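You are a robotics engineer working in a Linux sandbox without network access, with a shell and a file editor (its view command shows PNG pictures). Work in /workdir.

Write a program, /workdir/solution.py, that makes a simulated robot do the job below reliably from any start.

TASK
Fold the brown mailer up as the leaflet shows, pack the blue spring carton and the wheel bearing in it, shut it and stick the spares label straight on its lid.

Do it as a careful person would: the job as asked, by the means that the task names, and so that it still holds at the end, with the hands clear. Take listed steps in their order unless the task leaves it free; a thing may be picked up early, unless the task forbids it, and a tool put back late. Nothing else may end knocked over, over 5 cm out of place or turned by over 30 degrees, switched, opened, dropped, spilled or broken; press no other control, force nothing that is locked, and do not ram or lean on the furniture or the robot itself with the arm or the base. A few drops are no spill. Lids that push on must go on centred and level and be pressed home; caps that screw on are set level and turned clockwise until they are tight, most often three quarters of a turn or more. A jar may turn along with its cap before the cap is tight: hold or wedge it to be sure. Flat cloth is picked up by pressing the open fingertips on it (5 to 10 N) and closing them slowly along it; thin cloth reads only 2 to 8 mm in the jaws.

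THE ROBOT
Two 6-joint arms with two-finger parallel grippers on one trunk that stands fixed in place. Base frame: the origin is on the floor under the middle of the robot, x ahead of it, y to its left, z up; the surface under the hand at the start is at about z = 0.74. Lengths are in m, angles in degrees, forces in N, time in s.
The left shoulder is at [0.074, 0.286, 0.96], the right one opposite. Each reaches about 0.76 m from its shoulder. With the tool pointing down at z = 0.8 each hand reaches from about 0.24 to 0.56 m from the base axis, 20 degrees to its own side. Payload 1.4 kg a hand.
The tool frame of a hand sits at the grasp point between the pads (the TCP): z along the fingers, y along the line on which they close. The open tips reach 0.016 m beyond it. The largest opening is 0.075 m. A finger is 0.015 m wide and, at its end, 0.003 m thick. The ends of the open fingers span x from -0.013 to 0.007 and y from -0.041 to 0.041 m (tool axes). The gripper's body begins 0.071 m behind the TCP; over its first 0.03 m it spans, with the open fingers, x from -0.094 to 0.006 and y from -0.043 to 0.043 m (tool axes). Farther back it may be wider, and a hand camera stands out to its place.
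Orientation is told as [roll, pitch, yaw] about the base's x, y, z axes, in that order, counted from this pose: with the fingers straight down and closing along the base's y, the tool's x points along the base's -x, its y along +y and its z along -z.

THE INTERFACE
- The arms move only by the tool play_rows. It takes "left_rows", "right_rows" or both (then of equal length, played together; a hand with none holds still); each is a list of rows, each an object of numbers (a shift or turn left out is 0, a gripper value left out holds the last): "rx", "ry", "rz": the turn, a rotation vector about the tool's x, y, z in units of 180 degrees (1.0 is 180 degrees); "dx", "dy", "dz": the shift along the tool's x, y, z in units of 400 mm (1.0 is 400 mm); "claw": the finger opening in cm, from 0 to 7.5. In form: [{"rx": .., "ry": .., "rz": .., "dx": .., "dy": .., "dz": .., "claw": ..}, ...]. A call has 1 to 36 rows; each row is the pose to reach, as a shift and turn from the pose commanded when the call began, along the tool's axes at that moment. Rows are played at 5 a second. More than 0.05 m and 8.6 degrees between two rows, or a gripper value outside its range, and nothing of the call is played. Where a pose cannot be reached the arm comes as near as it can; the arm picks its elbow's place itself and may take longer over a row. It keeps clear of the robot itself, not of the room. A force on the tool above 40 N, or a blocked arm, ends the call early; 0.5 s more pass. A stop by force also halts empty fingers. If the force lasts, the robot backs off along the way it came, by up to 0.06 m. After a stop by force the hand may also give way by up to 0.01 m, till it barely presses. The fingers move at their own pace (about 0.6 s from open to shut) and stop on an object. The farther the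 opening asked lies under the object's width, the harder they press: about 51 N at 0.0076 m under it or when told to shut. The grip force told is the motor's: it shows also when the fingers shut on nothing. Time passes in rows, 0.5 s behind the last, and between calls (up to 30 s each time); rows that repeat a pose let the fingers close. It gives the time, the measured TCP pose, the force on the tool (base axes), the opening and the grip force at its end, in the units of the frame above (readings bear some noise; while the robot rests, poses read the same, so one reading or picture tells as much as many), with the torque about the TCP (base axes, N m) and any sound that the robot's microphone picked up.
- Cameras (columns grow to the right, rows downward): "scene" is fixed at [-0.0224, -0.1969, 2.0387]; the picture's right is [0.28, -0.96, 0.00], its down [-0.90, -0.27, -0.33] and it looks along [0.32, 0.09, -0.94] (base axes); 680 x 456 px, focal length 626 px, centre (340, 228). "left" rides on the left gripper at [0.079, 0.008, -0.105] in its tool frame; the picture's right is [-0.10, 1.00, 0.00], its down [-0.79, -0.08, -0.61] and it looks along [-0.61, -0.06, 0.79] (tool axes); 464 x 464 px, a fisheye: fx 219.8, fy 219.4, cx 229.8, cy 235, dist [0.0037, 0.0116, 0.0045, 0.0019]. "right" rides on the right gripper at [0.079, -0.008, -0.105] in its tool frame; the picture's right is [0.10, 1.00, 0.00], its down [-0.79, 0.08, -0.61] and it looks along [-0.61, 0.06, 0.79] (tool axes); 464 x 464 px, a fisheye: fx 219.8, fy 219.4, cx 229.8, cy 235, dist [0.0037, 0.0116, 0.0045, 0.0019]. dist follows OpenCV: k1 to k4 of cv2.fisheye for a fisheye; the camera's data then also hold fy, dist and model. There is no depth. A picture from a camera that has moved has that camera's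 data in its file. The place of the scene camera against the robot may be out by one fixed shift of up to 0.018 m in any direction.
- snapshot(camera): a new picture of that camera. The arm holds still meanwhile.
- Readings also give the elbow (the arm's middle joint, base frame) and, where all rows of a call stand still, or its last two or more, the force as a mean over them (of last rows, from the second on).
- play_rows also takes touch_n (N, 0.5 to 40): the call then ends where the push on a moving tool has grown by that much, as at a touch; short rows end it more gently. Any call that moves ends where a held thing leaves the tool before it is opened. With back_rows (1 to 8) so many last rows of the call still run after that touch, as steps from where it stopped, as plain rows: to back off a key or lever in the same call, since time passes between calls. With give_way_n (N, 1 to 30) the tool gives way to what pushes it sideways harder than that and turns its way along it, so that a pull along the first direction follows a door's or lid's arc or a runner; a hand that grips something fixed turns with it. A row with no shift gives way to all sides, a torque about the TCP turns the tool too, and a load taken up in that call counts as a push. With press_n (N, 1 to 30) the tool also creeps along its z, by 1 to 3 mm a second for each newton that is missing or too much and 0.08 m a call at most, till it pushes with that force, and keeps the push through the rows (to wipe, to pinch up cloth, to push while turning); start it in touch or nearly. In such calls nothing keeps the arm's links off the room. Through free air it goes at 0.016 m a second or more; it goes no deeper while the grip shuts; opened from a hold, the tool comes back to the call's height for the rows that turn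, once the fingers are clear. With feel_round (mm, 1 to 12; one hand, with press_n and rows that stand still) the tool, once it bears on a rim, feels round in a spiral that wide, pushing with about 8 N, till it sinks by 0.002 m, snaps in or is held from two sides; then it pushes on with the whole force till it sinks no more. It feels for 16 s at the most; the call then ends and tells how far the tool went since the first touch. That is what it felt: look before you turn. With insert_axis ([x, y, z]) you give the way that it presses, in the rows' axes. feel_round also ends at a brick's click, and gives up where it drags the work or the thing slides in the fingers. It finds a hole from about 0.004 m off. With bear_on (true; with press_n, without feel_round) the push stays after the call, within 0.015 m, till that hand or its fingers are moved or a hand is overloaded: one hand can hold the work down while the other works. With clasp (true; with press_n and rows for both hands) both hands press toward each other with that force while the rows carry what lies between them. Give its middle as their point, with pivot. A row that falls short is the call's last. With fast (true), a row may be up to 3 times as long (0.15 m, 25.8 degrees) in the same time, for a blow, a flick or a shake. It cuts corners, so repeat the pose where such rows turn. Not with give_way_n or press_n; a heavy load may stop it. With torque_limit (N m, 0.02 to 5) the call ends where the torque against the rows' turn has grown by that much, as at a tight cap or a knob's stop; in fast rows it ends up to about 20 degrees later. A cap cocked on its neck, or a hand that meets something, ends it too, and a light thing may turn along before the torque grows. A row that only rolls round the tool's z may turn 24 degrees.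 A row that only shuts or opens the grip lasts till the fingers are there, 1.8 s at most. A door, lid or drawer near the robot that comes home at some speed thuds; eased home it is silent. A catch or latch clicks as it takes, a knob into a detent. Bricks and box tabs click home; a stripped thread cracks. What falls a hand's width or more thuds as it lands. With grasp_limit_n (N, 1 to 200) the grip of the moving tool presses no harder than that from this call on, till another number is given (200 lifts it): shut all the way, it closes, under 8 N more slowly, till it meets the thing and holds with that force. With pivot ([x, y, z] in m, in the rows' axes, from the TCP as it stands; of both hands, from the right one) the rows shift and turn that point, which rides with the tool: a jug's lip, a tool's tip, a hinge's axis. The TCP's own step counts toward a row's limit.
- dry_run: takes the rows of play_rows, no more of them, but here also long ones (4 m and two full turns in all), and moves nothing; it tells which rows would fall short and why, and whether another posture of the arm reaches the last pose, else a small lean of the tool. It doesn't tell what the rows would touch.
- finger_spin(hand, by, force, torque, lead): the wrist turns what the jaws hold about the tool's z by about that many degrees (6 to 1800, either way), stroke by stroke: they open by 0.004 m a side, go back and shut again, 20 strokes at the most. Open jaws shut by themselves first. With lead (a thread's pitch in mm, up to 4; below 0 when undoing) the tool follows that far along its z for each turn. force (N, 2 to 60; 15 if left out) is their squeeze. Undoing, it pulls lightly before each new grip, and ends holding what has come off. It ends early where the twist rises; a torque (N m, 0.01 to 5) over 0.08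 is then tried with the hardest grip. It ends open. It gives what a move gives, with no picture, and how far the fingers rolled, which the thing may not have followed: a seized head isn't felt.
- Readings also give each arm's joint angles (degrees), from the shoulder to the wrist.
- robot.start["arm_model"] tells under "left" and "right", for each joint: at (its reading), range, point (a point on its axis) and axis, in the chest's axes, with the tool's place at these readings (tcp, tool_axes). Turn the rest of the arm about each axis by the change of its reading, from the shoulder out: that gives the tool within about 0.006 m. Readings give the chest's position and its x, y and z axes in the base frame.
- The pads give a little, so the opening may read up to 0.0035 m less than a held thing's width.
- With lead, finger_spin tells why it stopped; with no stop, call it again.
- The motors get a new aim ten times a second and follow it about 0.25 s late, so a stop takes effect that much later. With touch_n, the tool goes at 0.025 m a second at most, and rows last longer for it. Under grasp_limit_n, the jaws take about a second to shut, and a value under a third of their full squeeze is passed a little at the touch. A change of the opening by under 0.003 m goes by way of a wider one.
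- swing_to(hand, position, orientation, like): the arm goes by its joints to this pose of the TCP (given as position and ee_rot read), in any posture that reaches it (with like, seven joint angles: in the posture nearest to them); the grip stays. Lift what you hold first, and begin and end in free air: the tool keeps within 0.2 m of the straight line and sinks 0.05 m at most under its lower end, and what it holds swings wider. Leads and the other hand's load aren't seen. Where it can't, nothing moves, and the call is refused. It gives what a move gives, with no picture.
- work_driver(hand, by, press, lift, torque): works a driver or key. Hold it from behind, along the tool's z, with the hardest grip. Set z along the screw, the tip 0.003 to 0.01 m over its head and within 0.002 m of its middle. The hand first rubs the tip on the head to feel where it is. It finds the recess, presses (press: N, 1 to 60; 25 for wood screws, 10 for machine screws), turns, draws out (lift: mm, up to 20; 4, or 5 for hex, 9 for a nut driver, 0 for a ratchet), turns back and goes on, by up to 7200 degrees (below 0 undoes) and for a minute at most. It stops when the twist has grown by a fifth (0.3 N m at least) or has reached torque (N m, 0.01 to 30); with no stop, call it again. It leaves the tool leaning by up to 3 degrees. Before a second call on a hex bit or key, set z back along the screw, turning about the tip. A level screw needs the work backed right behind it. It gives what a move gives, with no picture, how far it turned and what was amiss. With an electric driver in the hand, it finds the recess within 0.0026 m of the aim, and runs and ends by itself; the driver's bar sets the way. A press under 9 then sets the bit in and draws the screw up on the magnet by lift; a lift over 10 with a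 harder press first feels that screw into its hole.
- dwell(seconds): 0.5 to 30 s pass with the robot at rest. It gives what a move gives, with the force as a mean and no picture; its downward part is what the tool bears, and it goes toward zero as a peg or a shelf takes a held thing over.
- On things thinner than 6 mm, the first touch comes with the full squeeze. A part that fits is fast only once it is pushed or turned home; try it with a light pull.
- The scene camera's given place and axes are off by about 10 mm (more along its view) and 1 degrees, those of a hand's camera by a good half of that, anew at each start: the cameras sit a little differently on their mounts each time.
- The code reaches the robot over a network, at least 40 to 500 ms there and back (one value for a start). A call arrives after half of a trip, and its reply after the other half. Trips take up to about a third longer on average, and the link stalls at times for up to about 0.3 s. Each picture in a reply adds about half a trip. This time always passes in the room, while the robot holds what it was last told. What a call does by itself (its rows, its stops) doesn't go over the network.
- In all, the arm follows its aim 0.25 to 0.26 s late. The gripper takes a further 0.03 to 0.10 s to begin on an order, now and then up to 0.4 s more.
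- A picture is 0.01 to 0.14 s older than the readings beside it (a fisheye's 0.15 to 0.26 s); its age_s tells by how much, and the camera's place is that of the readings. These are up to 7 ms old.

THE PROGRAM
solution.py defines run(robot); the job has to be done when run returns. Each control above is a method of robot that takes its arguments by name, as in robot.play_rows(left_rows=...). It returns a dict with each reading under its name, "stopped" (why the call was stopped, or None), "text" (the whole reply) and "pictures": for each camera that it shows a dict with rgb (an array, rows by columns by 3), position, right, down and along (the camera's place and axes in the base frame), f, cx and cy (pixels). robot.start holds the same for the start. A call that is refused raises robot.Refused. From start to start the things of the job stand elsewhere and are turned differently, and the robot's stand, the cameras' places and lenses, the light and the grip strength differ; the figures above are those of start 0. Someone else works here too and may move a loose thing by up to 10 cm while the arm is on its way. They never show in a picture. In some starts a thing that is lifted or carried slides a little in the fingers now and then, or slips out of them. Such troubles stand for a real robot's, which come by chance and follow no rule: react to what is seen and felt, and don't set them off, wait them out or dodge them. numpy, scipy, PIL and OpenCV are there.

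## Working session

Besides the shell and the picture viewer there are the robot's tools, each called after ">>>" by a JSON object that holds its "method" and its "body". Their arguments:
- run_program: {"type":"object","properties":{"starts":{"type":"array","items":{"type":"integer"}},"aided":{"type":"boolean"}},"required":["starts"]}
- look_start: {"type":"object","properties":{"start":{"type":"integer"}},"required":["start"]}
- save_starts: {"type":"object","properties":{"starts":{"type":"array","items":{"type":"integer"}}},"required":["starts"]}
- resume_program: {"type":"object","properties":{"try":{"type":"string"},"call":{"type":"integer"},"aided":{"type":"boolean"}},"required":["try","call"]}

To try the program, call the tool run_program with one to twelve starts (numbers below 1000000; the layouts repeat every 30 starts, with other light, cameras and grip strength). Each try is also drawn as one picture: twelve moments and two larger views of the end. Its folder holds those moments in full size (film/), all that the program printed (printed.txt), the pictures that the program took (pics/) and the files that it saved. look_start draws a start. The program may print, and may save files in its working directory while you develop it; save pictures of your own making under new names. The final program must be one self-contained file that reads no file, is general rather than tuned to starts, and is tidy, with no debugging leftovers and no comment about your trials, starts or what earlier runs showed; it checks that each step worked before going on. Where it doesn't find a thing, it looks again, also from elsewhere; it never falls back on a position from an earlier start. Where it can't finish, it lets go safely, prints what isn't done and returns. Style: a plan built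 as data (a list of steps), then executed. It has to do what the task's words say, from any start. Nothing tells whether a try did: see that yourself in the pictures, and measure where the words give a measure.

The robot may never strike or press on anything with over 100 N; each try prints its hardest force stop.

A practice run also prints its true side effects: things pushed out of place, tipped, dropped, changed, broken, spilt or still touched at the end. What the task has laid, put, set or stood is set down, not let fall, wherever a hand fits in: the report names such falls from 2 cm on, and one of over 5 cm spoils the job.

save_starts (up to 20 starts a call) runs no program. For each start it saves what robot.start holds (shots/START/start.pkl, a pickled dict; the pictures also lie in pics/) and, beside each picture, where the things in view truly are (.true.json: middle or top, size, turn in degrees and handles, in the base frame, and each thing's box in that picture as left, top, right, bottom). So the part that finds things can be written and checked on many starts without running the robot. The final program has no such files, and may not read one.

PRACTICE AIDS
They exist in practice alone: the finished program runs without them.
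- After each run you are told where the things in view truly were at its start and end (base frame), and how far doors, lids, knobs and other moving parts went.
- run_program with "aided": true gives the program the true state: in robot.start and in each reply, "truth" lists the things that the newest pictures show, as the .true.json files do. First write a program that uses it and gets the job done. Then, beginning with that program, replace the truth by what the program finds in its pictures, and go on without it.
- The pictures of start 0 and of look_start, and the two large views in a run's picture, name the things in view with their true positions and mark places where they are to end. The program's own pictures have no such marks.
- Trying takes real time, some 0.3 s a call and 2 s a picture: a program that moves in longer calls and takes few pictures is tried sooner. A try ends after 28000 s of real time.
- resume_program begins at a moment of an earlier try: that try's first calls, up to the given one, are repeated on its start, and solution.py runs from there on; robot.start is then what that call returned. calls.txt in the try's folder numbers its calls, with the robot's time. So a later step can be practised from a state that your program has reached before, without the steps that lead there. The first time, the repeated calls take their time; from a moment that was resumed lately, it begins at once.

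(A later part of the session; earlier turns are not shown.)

```bash
cd /workdir && cat src/opening.py src/lab.py src/z1.py src/z2.py
```

```text
# ------------------------------------------- finding the things and making room

# Where each thing is searched for at first: the middle of a region and how far it reaches in x and y.
REGIONS = {"carton": ((0.46, 0.15), (0.32, 0.6)), "bearing": ((0.46, 0.15), (0.32, 0.6)), "feeder": ((0.48, -0.27), (0.27, 0.3)),
           "leaflet": ((0.72, 0.05), (0.2, 0.38))}
LOOKOUTS = [(0.36, 0.1, 0.98, -20, -15), (0.36, 0.36, 0.98, 10, -15), (0.46, 0.14, 1.0, -10, -40), (0.44, 0.44, 1.0, 20, -35)]
STATIONS = sorted(product((0.34, 0.355, 0.37, 0.4, 0.43, 0.46), (0.06, 0.09, 0.12, 0.15, 0.18, 0.21), (-27, -20, -12, -4)),
                  key=lambda p: np.linalg.norm(np.subtract(p, (0.4, 0.14, -18)) * (1, 1, 0.002)))
CARRY_HEIGHT = 35


def lookout(side, x, y, z, yaw, pitch, roll=0):
    sign = -SIGN[side]
    return Spot(frame(attitude(sign * yaw, pitch, sign * roll), (x, sign * y, z)))


class Opening(Hands):
    """Looking round, and getting the loose things and the flat blank to where the hands can work."""

    def pictures(self):
        """Pictures from one place after another, for as long as something is searched for."""
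        yield self.shoot("scene")
        free = [side for side in SIDES if not self.holder or self.holder.side != side]
        for side in free:
            self.park(side)
        yield self.shoot("scene")
        for side in free:
            for place in LOOKOUTS:
                if self.travel(side, lookout(side, *place)):
                    yield self.shoot(side)
            self.park(side)

    def see(self, name, shot, anywhere=False):
        """Take a thing's place from a picture, if it shows there."""
        middle, reach = REGIONS[name]
        searches = [(self.things[name].pose, 0.13)] if name in self.things else []
        for pose, reach in searches + [(frame(None, (*middle, TABLE + LOOKS[name].height)), reach)] * anywhere:
            found = locate(shot, LOOKS[name], pose, reach)
            if found.agreement > 0.8 and found.score > 0.45:
                self.things[name] = Block(name, found.pose)
                return True
        return False

    def search(self, name, shots=()):
        if not any(self.see(name, shot, True) for shot in chain(shots, self.pictures())):
            raise Fail(f"the {name} isn't to be seen")

    def search_mailer(self):
        for shot in self.pictures():
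            found = locate(shot, mailer_looks(self.world), placed(0.42, 0, 0), (0.22, 0.35), rounds=2)
            if found.agreement > 0.75:
                self.world.put_box(*found.pose[:2, 3], heading(found.pose), 0.05, 5)
                if self.fit(shot):
                    return
        raise Fail("the mailer isn't to be seen")

    def find_mailer(self, *cameras):
        """Look with one camera after another till one shows the mailer."""
        if not any(self.look(camera).found for camera in (*cameras, "scene")):
            self.search_mailer()

    def survey(self):
        """Fit the arms and the cameras to each other by views of the blank, then find everything else."""
        shots = []
        for side in SIDES:
            self.world.see_fingertips(Shot(self.robot.start["pictures"][side], side, self.world))
            self.park(side)
        self.search_mailer()
        for side in SIDES:
            x, y, _ = carry(self.world.box(), BALANCE)
            for ahead, *rest in ((0, 0.94, -25, -8), (0.02, 0.89, 20, -20, -20)):
                self.go(side, lookout(side, np.clip(x + ahead, 0.34, 0.45), np.clip(0.125 - SIGN[side] * y, 0, 0.3), *rest), 3)
                shots.append(self.look(side))
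            self.park(side)
        shots = [self.look("scene"), self.shoot("left"), self.shoot("right"), *shots]
        for shot in shots:
            shot.pose, shot.white = self.world.camera(shot), self.whites[shot.camera]
        for name in REGIONS:
            self.search(name, shots)
        self.map_table(shots)
        self.station = need(self.choose([placed(*p) for p in STATIONS], self.station_margin, 0.0125), "there is no room to fold")

    def has_station(self):
        return self.station is not None

    def review(self):
        """See again where everything is and how the mailer's free panels stand."""
        locked = [name for side in SIDES if side in self.finished for name in side_panels(side)]
        self.world.loosen_box(0.005, 2)
        self.find_mailer()
        shot = self.inspect("scene", *(name for name in BLANK.names[1:] if name not in locked))
        for name in REGIONS:
            if name in self.things:
                self.see(name, shot)
            elif name not in self.finished and not self.load:
                self.search(name, [shot])

    def map_table(self, shots):
        """Find the table's near left corner, which the room's wall stands beside."""
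        def edge(ticks, along, outward, contrast):
            points = spatial(np.add.outer(ticks, along * 1j) * outward)
            rises = np.hstack([shot.rise(points, 0.012 * spatial(np.complex128(outward), 0)) for shot in shots])
            return next((tick for tick, row in zip(ticks, rises) if (row < -contrast).sum() > 10 + (row >= -contrast).sum()), ticks[-1]) + 0.012

        near = -edge(np.arange(-0.4, -0.15, 0.003), np.arange(-0.5, 0.55, 0.01), -1, 0.1)
        left = edge(np.arange(0.5, 0.8, 0.003), -np.arange(near, 0.8, 0.01), 1j, 0.3)
        self.things["wall"] = Block("wall", placed(near, left, 0))

    def station_margin(self, box, least):
        """The room for raising the front and back walls at this place, once the items are out of the way."""
        with self.without(*ITEMS):
            return self.worst(least, lambda: self.fits([box]), lambda: (self.on_table(box[:3, 3]) - 0.04, "table's edge"),
                              lambda: self.back_way(box, least)[1], lambda: self.front_margin(box, least))

    def is_at_station(self):
        box = self.world.box()
        near = np.less(apart(box, self.station), (0.03, 10)).all()
        return self.world.fold("back wall") > RAISED or (near and self.station_margin(box, 0.002)[0] > 0.002)

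    def elbow_room(self, points):
        """How far points on the table are from where the mailer and the hands will be."""
        hand = self.balls_at("left", Site(self.station, Stance("left", "tuck flap", 1, -30, 0)).on(LOWEST, 74, claw=SCOOP_GAP))[0]
        low = hand[:, 2] - RADII < TABLE + 0.04
        taken = np.vstack([carry(box, BLANK.points[::3]) for box in (self.station, placed(*SIDE_PLACES["right"][0]))] + [hand[low]])
        room = cdist(points[:, :2], taken[:, :2]) - np.r_[np.zeros(len(taken) - low.sum()), RADII[low]]
        inner = np.linalg.norm(points[:, :2] - carry(self.station, BALANCE)[:2], axis=1) - 0.2
        return np.min([room.min(1), inner, points[:, 1] - 0.25], 0)

    def is_aside(self, name):
        place = self.things[name].pose[None, :3, 3]
        return self.elbow_room(place)[0] > 0.025 + ITEMS[name][0] / 2 and self.grip_for(name, (PACK_PITCH,)) is not None

    def grip_for(self, name, pitches, goals=lambda yaw: [], awkward=False):
        """A grip in which the left hand can take an item and bring it to the goals; if need be an awkward one."""
        thing = self.things[name]
        bearing = np.degrees(np.angle(planar(thing.pose[:3, 3] - self.world.chains["left"].points[0])))
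        yaws = sorted(range(0, 360, 180 if name == "carton" else 15), key=lambda a: abs(wrap(heading(thing.pose) + a - bearing)))

        def judge(grip, least):
            spots = [Spot(pose @ grip_on(name, *grip), claw=0.074 if pose is thing.pose else ITEMS[name][1], touch=())
                     for pose in (thing.pose, raised(thing.pose, 50), *goals(grip[0]))]
            return self.margin("left", spots, None, least)

        grips = list(product(yaws[:13], pitches))
        if awkward and name == "carton":
            grips += [(yaw + skew, pitch, short, roll) for roll in (0, 11, -11) for skew in (0, 20, -20) for short in (0, 0.022)
                      for yaw, pitch in grips]
        with self.without(name):
            return self.choose(grips, judge, 0.012)

    def free_place(self, name, grip):
        """A place on the table, out of the way, where the left hand can set an item down and take it again for packing."""
        points = spatial(np.add.outer(np.arange(0.2, 0.75, 0.01), 1j * np.arange(0.2, 0.75, 0.01)).ravel(), TABLE + LOOKS[name].height)
        others = np.min([b.distance(points) for b in self.things.values() if b.name != name], 0)
        blank, shoulder = BLANK.distances(self.world.panels(), points).min(0), self.world.chains["left"].points[0]
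        far = np.abs(planar(points - shoulder))
        worth = np.minimum(self.elbow_room(points), 0.11) + np.minimum(others - 0.09, 0) + 0.5 * np.minimum(blank, 0.1)
        worth = np.where((others > 0.05) & (blank > 0.05) & (self.on_table(points) > 0.045), worth - 0.15 * np.abs(far - 0.4), -1)

        def judge(pose, least):
            return self.margin("left", [Spot(pose @ g, claw=0.074, touch=()) for g in (grip, grip_on(name, yaw, PACK_PITCH))], None, least)

        yaw = heading(grip @ frame(DOWN))
        places = (frame(turn(UP, np.degrees(np.angle(planar(points[k] - shoulder))) + swivel - yaw), points[k])
                  for k in np.argsort(-worth)[:600] if worth[k] > -1 for swivel in (0, -30))
        with self.without(name):
            return need(self.choose(places, judge, 0.02), f"there is no free place for the {name}")

    def take(self, name, grip):
        """Lift an item with the left hand."""
        self.arrive("left", lambda: Spot(raised(self.things[name].pose, 55) @ grip, claw=0.074), name)
        pose = self.things.pop(name).pose
        self.move("left", [Spot(raised(pose, 35) @ grip), Spot(pose @ grip)], 0.008, rest=2)
        self.move("left", [Spot(pose @ grip, claw=0)], rest=5, grasp_limit_n=ITEM_SQUEEZE)
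        self.load = name, grip
        self.move("left", [self.shifted("left", CARRY_HEIGHT)], 0.015)
        self.check_load()

    def bring(self, pose):
        """Carry the held item to a pose, and see there how it sits in the fingers."""
        name, grip = self.load
        arrived = self.travel("left", Spot(pose @ grip))
        self.check_load()
        if not arrived:
            raise Fail(f"the {name} can't be brought to its place")
        shot = self.look("left")
        found = locate(shot, LOOKS[name], self.tool("left") @ inverse(grip), 0.025, 20)
        if found.agreement > 0.75 and found.score > 0.35:
            self.load = name, inverse(found.pose) @ self.tool("left")

    def check_load(self):
        name = self.load[0]
        if abs(self.gap("left") - ITEMS[name][1]) > 0.008:
            self.load = None
            raise Fail(f"the {name} isn't in the hand")

    def set_down(self, pose):
        """Lower the held item onto a place and open the fingers a little."""
        name, grip = self.load
        self.check_load()
        self.move("left", [Spot(raised(pose, 12) @ grip)], 0.015, rest=0)
        self.move("left", [Spot(pose @ grip, force=(0, 0, -2))], 0.005, rest=2)
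        self.move("left", [Spot(pose @ grip, claw=ITEMS[name][1] + 0.009)], rest=3, grasp_limit_n=200)
        self.load = None

    def put(self, pose):
        name = self.load[0]
        self.bring(raised(pose, CARRY_HEIGHT))
        self.set_down(pose)
        self.move("left", [self.shifted("left", 55)], 0.015)
        self.things[name] = Block(name, pose)
        self.see(name, self.shoot("left"))

    def put_aside(self, name):
        grip = need(self.grip_for(name, (-22, PACK_PITCH, -10, -45, 5), awkward=True), f"the left hand can't get at the {name}")
        place = self.free_place(name, grip_on(name, *grip))
        self.park("right")
        self.take(name, grip_on(name, *grip))
        self.put(place)

    def drag_way(self, box, goal):
        """How the left hand can draw the blank to the goal by its tuck flap: its stance and the places on the way."""
        def places(swerve):
            return [frame(None, (swerve * np.sin(np.pi * s), 0, 0)) @ blend(box, goal, s) for s in np.linspace(0, 1, 7)[1:]]

        def judge(way, least):
            stance, path = way
            spots = [Site(box, stance).on(LOWEST, 76), *(Site(p, stance).on(50) for p in (box, *path[1::2])),
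                     Site(goal, stance).on(80), Site(goal, stance).on(45, 76)]
            room = min(self.fits(path[:-1]), (self.on_table(np.array([carry(p, BALANCE) for p in path])).min() - 0.02, "table's edge"))
            return self.worst(least, lambda: (room[0] + 0.008, room[1]), lambda: self.margin("left", spots, None, least))

        paths = [places(swerve) for swerve in (0, -0.03, 0.03, -0.06)]
        return self.choose(product(self.stances("tuck flap", (-25, -15, -35, -42), (0, 35, -35), ("left",)), paths), judge, 0.015)

    def within_reach(self):
        """Whether the left hand can get hold of the tuck flap and draw the blank to its station."""
        box = self.world.box()
        flat = self.world.fold("tuck flap") < RAISED
        if flat and self.pick_up_way(box, "tuck flap", ("left",), 0.012, 0.01) is None:
            return False
        return self.is_at_station() or self.drag_way(box, self.station) is not None

    def next_push(self, plan):
        box, lying = self.world.box(), self.world.panels()[:, 2, 2] > 0.99

        def judge(spots, least):
            sliding_well = all(trails(self.world.chains[side], s, s.force / SLIDE_PRESS + UP) for s in (spots[3], spots[-3]))
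            return self.margin(side, spots[1::2], None, least) if sliding_well else (-1.0, "friction")

        for _, side, stroke, count in plan.options(box)[:150]:
            tips = carry(box, BALANCE + spatial(stroke.tips[:count + 1], 0))
            if lying[stroke.panel] and self.on_table(tips).min() > 0.02:
                attitudes = push_attitudes(self.world.chains[side], tips[count // 2], (0, 30, -30))
                axes = self.choose(attitudes, lambda a, least: judge(stroke.spots(box, a, count), least), 0.02, 0.008)
                if axes is not None:
                    return side, stroke, axes, count
        raise Fail("the blank can't be pushed any nearer")

    def push_blank(self):
        """Push the flat blank by its edge, stroke by stroke, till its tuck flap is within reach."""
        plan = None
        for _ in range(12):
            if self.within_reach():
                return
            plan = plan or PushPlan(self)
            side, stroke, axes, count = self.next_push(plan)
            self.park(other(side))
            self.arrive(side, lambda: stroke.spots(self.world.box(), axes, count)[0])
            box = self.world.box()
            spots = stroke.spots(box, axes, count)
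            if self.move(side, spots[:3], 0.006, rest=0) and self.move(side, spots[3:-2], 0.0105):
                self.move(side, spots[-2:], 0.015, rest=0)
            self.move(side, [self.shifted(side, 70)], rest=2)
            goal = stroke.after(box, count)
< truncated lines 278-364 >
... f: names.append(f.f_code.co_name); f = f.f_back
        if 'choose' not in names and 'goals' not in names and (o is not None or names[0] != 'next_push'): s.note('chose', names[0], '' if names[0] in ('next_push', 'drag_way') else brief(o), '%.0f %s' % (s.chosen[0] * 1000, s.chosen[1]))
        return o
    def see(s, name, shot, *a):
        ok = super().see(name, shot, *a); t = s.truth.get({'carton': 'blue spring carton', 'bearing': 'wheel bearing', 'feeder': 'spares label'}.get(name))
        if ok and t: P = s.things[name].pose; s.note('see', name, shot.camera[0], ((P[:2, 3] - t['centre'][:2]) * 1000).round(), '' if name == 'bearing' else '%.0f' % ((heading(P) - t['yaw'] + 90) % 180 - 90))
        else: s.note('see', name, shot.camera[0], brief(s.things[name].pose) if ok else 'NO')
        return ok
    def dwell(s, t): super().dwell(t); s.state('dwell')
    def state(s, tag, sides=()):
        r, o, b = s.reply, [], inverse(s.world.box())
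        for side in sides:
            o.append(side[0].upper() + str((carry(b @ s.tool(side), TOE) * 1000).round(0).astype(int)) + 'g%.0f/%.0f' % (r[side + '_finger_gap'] * 1000, r[side + '_gripper_force'])
                     + 'F' + str((b[:3, :3] @ r.get(side + '_mean force', r[side + '_contact_force'])).round(0).astype(int)))
        seen = s.__dict__.setdefault('told', {})
        for n in BLANK.names[1:]:
            a = s.ang(n)
            if abs(a - seen.get(n, 0)) > 1.4: o.append('%s=%.0f' % (''.join(w[0] for w in n.split()), a)); seen[n] = a
        t = s.true_box()
        if t and (np.abs(np.subtract(t, seen.get('box', (0, 0, 0))) * (1000, 1000, 1.5)) > 2).any(): o.append('box %.0f %.0f %.0f' % (t[0] * 1000, t[1] * 1000, t[2])); seen['box'] = t
        if s.truth.get('brown mailer', {}).get('tilt', 0) > 1: o.append('tilt%d' % s.truth['brown mailer']['tilt'])
        for k in r:
            if 'sound' in k or 'heard' in k: o.append(str(r[k])[:60])
        s.note(tag, *o)
    def shoot(s, side):
        sh = super().shoot(side)
        if s.feed: s.take_truth()
        s.before = s.world.x.copy(); return sh
    def look(s, side):
        sh = super().look(side); w = s.world; o = []
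        if side in SIDES:
            d = [(inverse(w.box(v)) @ w.true_tool(side, sh.joints, v, True))[:3, 3] for v in (s.before, w.x)]; o.append(((d[1] - d[0]) * 1000).round(0).astype(int))
        if not s.feed:
            t = s.true_box(); v = w.x[PART['box']]
            if t: o.append('dbox %.0f %.0f %.1f' % ((v[0] - t[0]) * 1000, (v[1] - t[1]) * 1000, wrap(v[5] - t[2])))
            o += ['%s%+.0f' % (''.join(k[0] for k in n.split()), w.fold(n) - s.ang(n)) for n in BLANK.names[1:] if abs(w.fold(n) - s.ang(n)) > 3.5]
        s.note('look', side[0], sh.fit.count, '%.2f %.0f' % (sh.fit.share, sh.fit.surprise), '' if sh.found else 'LOST', *o)
        return sh
    def slow(s, side, spots, step=0.005, swing=2.5, **kw): return s.move(side, spots, step, swing, **kw)
    def both(s, a, b, step=0.03, swing=7, **kw): return s.play({L: s.path(L, a, step, swing), R: s.path(R, b, step, swing)}, **kw)
    def up(s, side, dz, claw=None, back=0):
        T = s.tool(side); return Spot(frame(None, (dz * UP - back * T[:3, 2]) / 1000) @ T, claw=None if claw is None else claw / 1000)
def force_of(x, side, point=TOE):
    ch = x.world.chains[side]; q = x.joints(side); T, J = ch.jacobian(q); tau = np.radians(x.aim[side] - q) * STIFFNESS
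    A = J[:3].T + np.cross(J[3:].T, T[:3, :3] @ point); W = 1 / np.array([.4, .6, .5, .08, .06, .06])
    return (x.world.box()[:3, :3].T @ np.linalg.lstsq(A * W[:, None], tau * W, rcond=None)[0]).round(1)
def run(robot):
    x = Lab(robot, RESUME(START) if 'RESUME' in globals() else None)
    try: job(x)
    except Fail as e: x.note('FAIL', e)
    x.look('scene'); x.save()
def lt(x,tag):
    x.shoot(R if tag in('in','shut','pull','laid') else 'scene' if tag=='end' else L); t=x.truth.get('spares label')
    if t: x.note('  L',tag,(carry(inverse(x.world.box()),t['centre'])*1000).round(),'yaw',round(wrap(t['yaw']-heading(x.world.box())),1),{k:v for k,v in t.items() if k not in('name','box','size','centre','yaw')})
Lab.lt=lt
def job(x):
    x.feed=False; x.things={}; w=x.world; w.forget(PART['box'],(0,0,0,0,0,0),[1e-4]*6)
    for k in SIDES: x.park(k)
    sh=x.shoot('scene'); m=locate(sh,mailer_looks(w),placed(.42,0,0),(.2,.3),rounds=2)
    w.put_box(*m.pose[:2,3],heading(m.pose),.05,5); x.fit(sh)
    for k in SIDES:
        sg=1 if k==L else -1; c=carry(w.box(),(0,.049,0))
        for yaw,pitch,roll,d in ((-25,-8,0,(0,.13,.2)),(20,-20,-20,(.02,.12,.15))):
            p=c+np.array(d)*(1,sg,1); p[0]=np.clip(p[0],.34,.45); p[1]=sg*np.clip(sg*p[1],0,.3)
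            x.go(k,Spot(frame(attitude(sg*yaw,pitch,sg*roll),p)),3); x.look(k)
        x.park(k)
def job(x):
    x.survey(); x.note('STATION', brief(x.station), brief(x.things["wall"].pose))
    for n in ITEMS:
        if not x.is_aside(n): x.put_aside(n)
    x.push_blank(); x.note('PUSHED'); x.pick_up('tuck flap',(L,)); x.drag(); x.note('DRAGGED'); x.pick_up('front wall'); x.raise_front()
```

```bash
cd /workdir && sed -n 268,285p src/opening.py; sed -n 1,90p src/lab.py; cat sub.py; cat v/t19.py; cat off.py | head -40
```

```text
            plan = plan or PushPlan(self)
            side, stroke, axes, count = self.next_push(plan)
            self.park(other(side))
            self.arrive(side, lambda: stroke.spots(self.world.box(), axes, count)[0])
            box = self.world.box()
            spots = stroke.spots(box, axes, count)
            if self.move(side, spots[:3], 0.006, rest=0) and self.move(side, spots[3:-2], 0.0105):
                self.move(side, spots[-2:], 0.015, rest=0)
            self.move(side, [self.shifted(side, 70)], rest=2)
            goal = stroke.after(box, count)
            self.world.put_box(*goal[:2, 3], heading(goal), 0.025, 10)
            self.find_mailer(side)


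import os, pickle, re, sys
START = int(re.search(r'start(\d+)', os.getcwd()).group(1)) if re.search(r'start(\d+)', os.getcwd()) else 0
V = START // 30
L, R = SIDES
TOE = (0.005, 0, TIP)
def cs(a): return np.cos(np.radians(a)), np.sin(np.radians(a))
def brief(o):
    if hasattr(o, 'shape'): return '(%.2f %.2f %.0f)' % (*o[:2, 3], heading(o)) if o.shape == (4, 4) else o
    return '(' + ' '.join(str(brief(k)) for k in o) + ')' if isinstance(o, tuple) else o
class Spy:
    def __init__(s, robot, lab): s.r, s.lab, s.start, s.Refused = robot, lab, robot.start, robot.Refused
    def __getattr__(s, name):
        def call(**kw):
            s.lab.save(); r = getattr(s.r, name)(**kw); s.lab.n += 1
            if name != 'dry_run': s.lab.log(name, r)
            if 'truth' in r: s.lab.truth = {t['name']: t for t in r['truth']}
            return r
        return call
class Lab(Job):
    def __init__(s, robot, resume=None):
        s.n = s.clicks = 0; s.truth = {}; s.held = set(); s.feed = False; s.strict = 0
        if resume:
            run, n = resume; d = '/workdir/runs/%s/' % run; f = open(d + 'states.pkl', 'rb'); s.first = pickle.load(open(d + 'log.pkl', 'rb'))
            while True:
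                d = pickle.load(f)
                if d['n'] == n: break
            s.world = World(s.first); s.world.__dict__.update({k: d[k] for k in ('x', 'cov', 'last_seen')})
            s.holder = d.get('holder') and Stance(*d['holder']); s.held_box = d.get('held_box'); s.aim, s.n, s.reply = d['aim'], d['n'], d['reply']; s.things = {k: Block(k, v[0]) for k, v in d['things'].items()}; s.__dict__.update(d.get('more', {'load': None})); s.whites = {k: s.__dict__.get('whites', {}).get(k, np.full(3, 255.0)) for k in (*SIDES, 'scene')}
            s.truth = {t['name']: t for t in s.reply.get('truth', [])}
        else:
            super().__init__(robot); s.first = robot.start
            s.truth = {t['name']: t for t in robot.start.get('truth', [])}
        s.robot = Spy(robot, s); s.log('start', s.first)
    def save(s):
        w = s.world
        with open('states.pkl', 'ab') as f: pickle.dump(dict(more={k: v for k, v in s.__dict__.items() if k in ('whites', 'load', 'table', 'station', 'packed', 'done', 'label')}, holder=s.holder and tuple(s.holder), held_box=s.held_box, x=w.x, cov=w.cov, last_seen=w.last_seen, aim=s.aim, n=s.n, reply={k: v for k, v in s.reply.items() if k != 'pictures'}, things={k: (b.pose, b.size) for k, b in s.things.items()}), f)
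        s.saved = 1
    def log(s, what, r):
        d = dict(r); d.update(what=what, n=s.n)
        with open('log.pkl', 'ab') as f: pickle.dump(d, f)
    def note(s, *a):
        with open('notes.txt', 'a') as f: print(' '.join(' '.join(map(str, (s.n, *a))).split()).replace('[ ', '['), file=f)
    def ang(s, name):
        t = s.truth.get('brown mailer ' + name)
        return t['now'] if t else s.world.fold(name)
    def true_box(s):
        m = s.truth.get('brown mailer')
        if not m: return None
        A, B = [0j], [complex(*m['centre'][:2])]
        for n, p in (('front wall', (0, -56.5)), ('back wall', (0, 56.5)), ('left outer wall', (-93.3, 0)), ('right outer wall', (93.3, 0))):
            t = s.truth.get('brown mailer ' + n)
            if t: A.append(complex(*p) / 1000); B.append(complex(*t['pivot'][:2]))
        A, B = np.array(A), np.array(B); z = ((B - B.mean()) * np.conj(A - A.mean())).sum() + 0.008 * np.exp(1j * np.radians(m['yaw'])); z /= abs(z); o = B.mean() - z * A.mean()
        return o.real, o.imag, np.degrees(np.angle(z))
    def take_truth(s, force=False):
        w = s.world; b = s.true_box()
        for n in BLANK.names[1:]:
            if 'brown mailer ' + n in s.truth: w.put_fold(n, s.ang(n), 0.3)
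        if b and (force or np.hypot(*(w.x[PART['box']][:2] - b[:2])) > 0.002 or abs(wrap(w.x[PART['box']][5] - b[2])) > 1): w.put_box(*b, 0.001, 0.4)
        for k, n in (('carton', 'blue spring carton'), ('bearing', 'wheel bearing')):
            if n in s.truth and k not in s.held: t = s.truth[n]; s.things[k] = Block(k, frame(turn(UP, t['yaw']), t['centre']))
    def heed(s, r, aims):
        for k in r:
            if 'reach' in k or 'stopped ' in k: s.note('!!', k[:10], r[k][:60])
        if r['stopped']: s.why = r['stopped']
        return super().heed(r, aims)
    def play(s, paths, rest=1, tag=None, **kw):
        s.why = s.why if sys._getframe(1).f_code.co_name == 'heed' else ''; ok = super().play(paths, rest, **kw)
        f = sys._getframe(1)
        while f.f_code.co_name in ('move', 'slow', 'both', 'insist'): f = f.f_back
        if f.f_code.co_name != 'travel': tag = tag or f.f_code.co_name[:7]
        if s.feed: s.take_truth()
        if tag or not ok: s.state(tag, list(paths))
        if not ok and s.strict > 1 and 'held thing' not in s.why: raise Fail('short')
        return ok
    def move(s, side, spots, *a, **kw):
        m = s.margin(side, spots, s.balls(other(side)))
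        if m[0] < 0.001: s.note('TIGHT', side[0], '%.0f' % (m[0] * 1000), m[1], sys._getframe(1).f_code.co_name)
        if m[0] < -0.004 and ('joint' in m[1] or 'stretch' in m[1]) and s.strict: raise Fail('reach')
        return super().move(side, spots, *a, **kw)
    def choose(s, options, *a, **kw):
        o = super().choose(options, *a, **kw); f = sys._getframe(1); names = []
        while f: names.append(f.f_code.co_name); f = f.f_back
        if 'choose' not in names and 'goals' not in names and (o is not None or names[0] != 'next_push'): s.note('chose', names[0], '' if names[0] in ('next_push', 'drag_way') else brief(o), '%.0f %s' % (s.chosen[0] * 1000, s.chosen[1]))
        return o
    def see(s, name, shot, *a):
        ok = super().see(name, shot, *a); t = s.truth.get({'carton': 'blue spring carton', 'bearing': 'wheel bearing', 'feeder': 'spares label'}.get(name))
        if ok and t: P = s.things[name].pose; s.note('see', name, shot.camera[0], ((P[:2, 3] - t['centre'][:2]) * 1000).round(), '' if name == 'bearing' else '%.0f' % ((heading(P) - t['yaw'] + 90) % 180 - 90))
def sub(f,a,b):
    f='/workdir/src/'+f+'.py'; s=open(f).read(); assert s.count(a)==1,(f,a[:60],s.count(a)); open(f,'w').write(s.replace(a,b))
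import sys; sys.path.insert(0,'/workdir')
from off import *
class Rb:
    def __init__(s,st): s.start=st
LEFT=dict(zip(range(30),(.57,.62,.61,.68,.6,.62,.67,.62,.59,.61,.62,.68,.74,.57,.72,.63,.59,.6,.73,.56,.73,.61,.77,.71,.63,.64,.65,.7,.78,.62)))
def setup(s):
    S=pickle.load(open('shots/%d/start.pkl'%s,'rb')); x=Job(Rb(S)); T=truths(s)
    sh=x.prepare(Shot(S['pictures']['scene'],'scene',x.world)); m=T['brown mailer']
    d=frame(None,(*(m['centre'][:2]-locate(sh,mailer_looks(x.world),placed(.42,0,0),(.2,.3),rounds=2).pose[:2,3]),0))
    x.world.put_box(*m['centre'][:2],m['yaw'])
    lf=d@locate(sh,LOOKS['leaflet'],placed(.72,.05,0),(.2,.35),rounds=2).pose
    if s==0: lf=placed(.625,-.14,0)
    if s==6: lf=placed(.63,-.04,-6)
    x.things['leaflet']=Block('leaflet',lf); sh.pose=d@sh.pose; x.map_table([sh]); W=x.things['wall'].pose; x.things['wall']=Block('wall',placed(W[0,3],LEFT[s] if W[1,3]>.8 else W[1,3],0))
    t=T['spares label']; x.things['feeder']=Block('feeder',frame(turn(UP,t['yaw']),t['centre']))
    x.truth=T; return x
if __name__=='__main__':
  print(len(list(push_points())))
  for s in map(int,sys.argv[1:]):
    x=setup(s); t0=time.time(); P=PushPlan(x); t1=time.time()-t0; box=x.world.box(); o=[]
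    for k in range(12):
        if x.pick_up_way(box,'tuck flap',('left',),.012,.012) is not None and abs(heading(box)+5)<35: break
        opts=P.options(box)
        if not opts: o.append('STUCK'); break
        c,side,st,n=opts[0]; box=st.after(box,n); o.append('%s%d:%.1f(%.2f %.2f %.0f)'%(side[0],n*2,c,*box[:2,3],heading(box)))
    b=x.world.box(); print(s,'%.0fs'%t1,'goal',(P.cost.values<.6).sum(),'(%.2f %.2f %.0f)'%(*b[:2,3],heading(b)),*o)
from env import *
import time
st=pickle.load(open('/workdir/shots/5/start.pkl','rb'))
class Off(Job):
    def __init__(s):
        s.world=World(st); s.reply=dict(st); s.things={}; s.aim={k:s.joints(k) for k in SIDES}
        s.far={k:s.balls(k,s.world.chains[k].solve(parking(k))) for k in SIDES}
    def set(s,**f):
        for n in BLANK.names[1:]:
            k=''.join(w[0] for w in n.split())
            if k in f: s.world.put_fold(n,f[k],1)
    def at(s,side,spot,gap=0): return s.balls(side,s.world.readings_for(side,spot.pose),gap if spot.claw is None else spot.claw)
x=Off()
def show(m): return '%3.0f %s'%(m[0]*1000,''.join(w[0] for w in m[1].split()).ljust(3))
import json,glob
def truths(s):
    T={}
    for a in glob.glob('/workdir/shots/%d/**/*.true.json'%s,recursive=True):
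        j=json.load(open(a)); j=j if isinstance(j,list) else j.get('things',j)
        for t in j: T[t['name']]=t
    return T
```

```bash
cd /workdir && ls runs | tail -20; cat runs/038_start5/notes.txt | tail -70; echo; cat src/y3.py src/y4.py src/y2.py
```

```text
030_start5
031_start5
032_start5
033_start5
034_start5
035_start5
036_start5
037_start5
038_start5
039_start5
040_start0
040_start2
040_start21
040_start28
040_start29
040_start9
041_start0
041_start11
041_start3
041_start9
293 look r 61 116 [0 0 0]
294 follow R[0 75 194]g56/0F[-2 4 1] fw=86 bw=86 l=2 tf=52 lfe=90 lbe=90 low=90 lwt=81 liw=98 llw=87 rfe=90 rbe=90 row=90 rwt=81 riw=98 rlw=93 box 425 33 -89
295 follow R[-4 45 186]g55/0F[-2 5 2] l=12 tf=63
296 follow R[-5 25 175]g55/0F[-3 4 3] bw=91 l=14 tf=73
297 follow R[-4 -3 152]g56/0F[-2 2 3] l=31 tf=76
298 look r 99 111 [1 2 -1]
300 look l 38 79 [0 0 -1]
301 shut L[8 120 10]g73/0F[0 3 0]
302 shut L[7 120 6]g73/0F[-2 -1 10]
303 follow R[-2 -19 128]g56/1F[-1 1 3] l=46 tf=74
304 look r 84 114 [0 0 0]
305 follow R[-1 -34 111]g44/1F[0 -1 2] l=52 tf=77
306 follow R[0 -35 99]g44/2F[0 -2 3] l=60 tf=80
307 follow R[1 -29 95]g44/2F[2 -6 3] tf=93
308 look r 75 105 [-2 -1 0]
309 follow R[-1 -29 92]g44/2F[0 -3 6] l=62 tf=100
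310 follow R[-3 -30 90]g44/1F[0 -3 4] tf=105
311 follow R[-3 -31 78]g44/1F[-2 -3 2] l=69 tf=108
312 look r 35 106 [0 1 -1]
313 shut R[-6 -44 91]g60/1F[0 -1 3] l=66 tf=100 box 426 32 -87
314 shut R[-5 -52 62]g60/0F[-1 1 3] l=90 tf=89 llw=89
315 shut R[-3 -55 59]g60/0F[0 1 7]
316 shut R[1 -57 103]g60/0F[-1 2 -1]
317 shut L[15 140 65]g74/0F[2 7 -2]
320 dwell
321 look s 117 142
321 shut
322 look s 117 142

FAKE=False
def job(x):
    x.things['leaflet']=Block('leaflet',frame(None,(.76,.1,.84)),(.1,.32,.2))
    x.strict=2; x.held={'carton','bearing'}
    x.shut(); x.park(L); x.park(R); x.dwell(30); x.look('scene'); x.state('shut')
RESUME=lambda s:('035_start5',290)
FAKE=False
def job(x):
    x.things['leaflet']=Block('leaflet',frame(None,(.76,.1,.84)),(.1,.32,.2))
    x.strict=1; x.held={'carton','bearing'}; x.label=frame(turn(UP,-107),(.414,-.232,.815))
    x.stick_label(); x.dwell(20); x.lt('end')
RESUME=lambda s:('038_start5',321)
def job(x):
    x.strict=2; x.expect(dict(zip(side_panels(L), (90, 81, 98, 90, 90))), 2); x.click_home(L,Roll(x.world.box(),L),0); x.park(L); x.let_go(); x.park(R); x.look('scene'); x.state('side2')
RESUME=lambda s:('033_start5',221)
```

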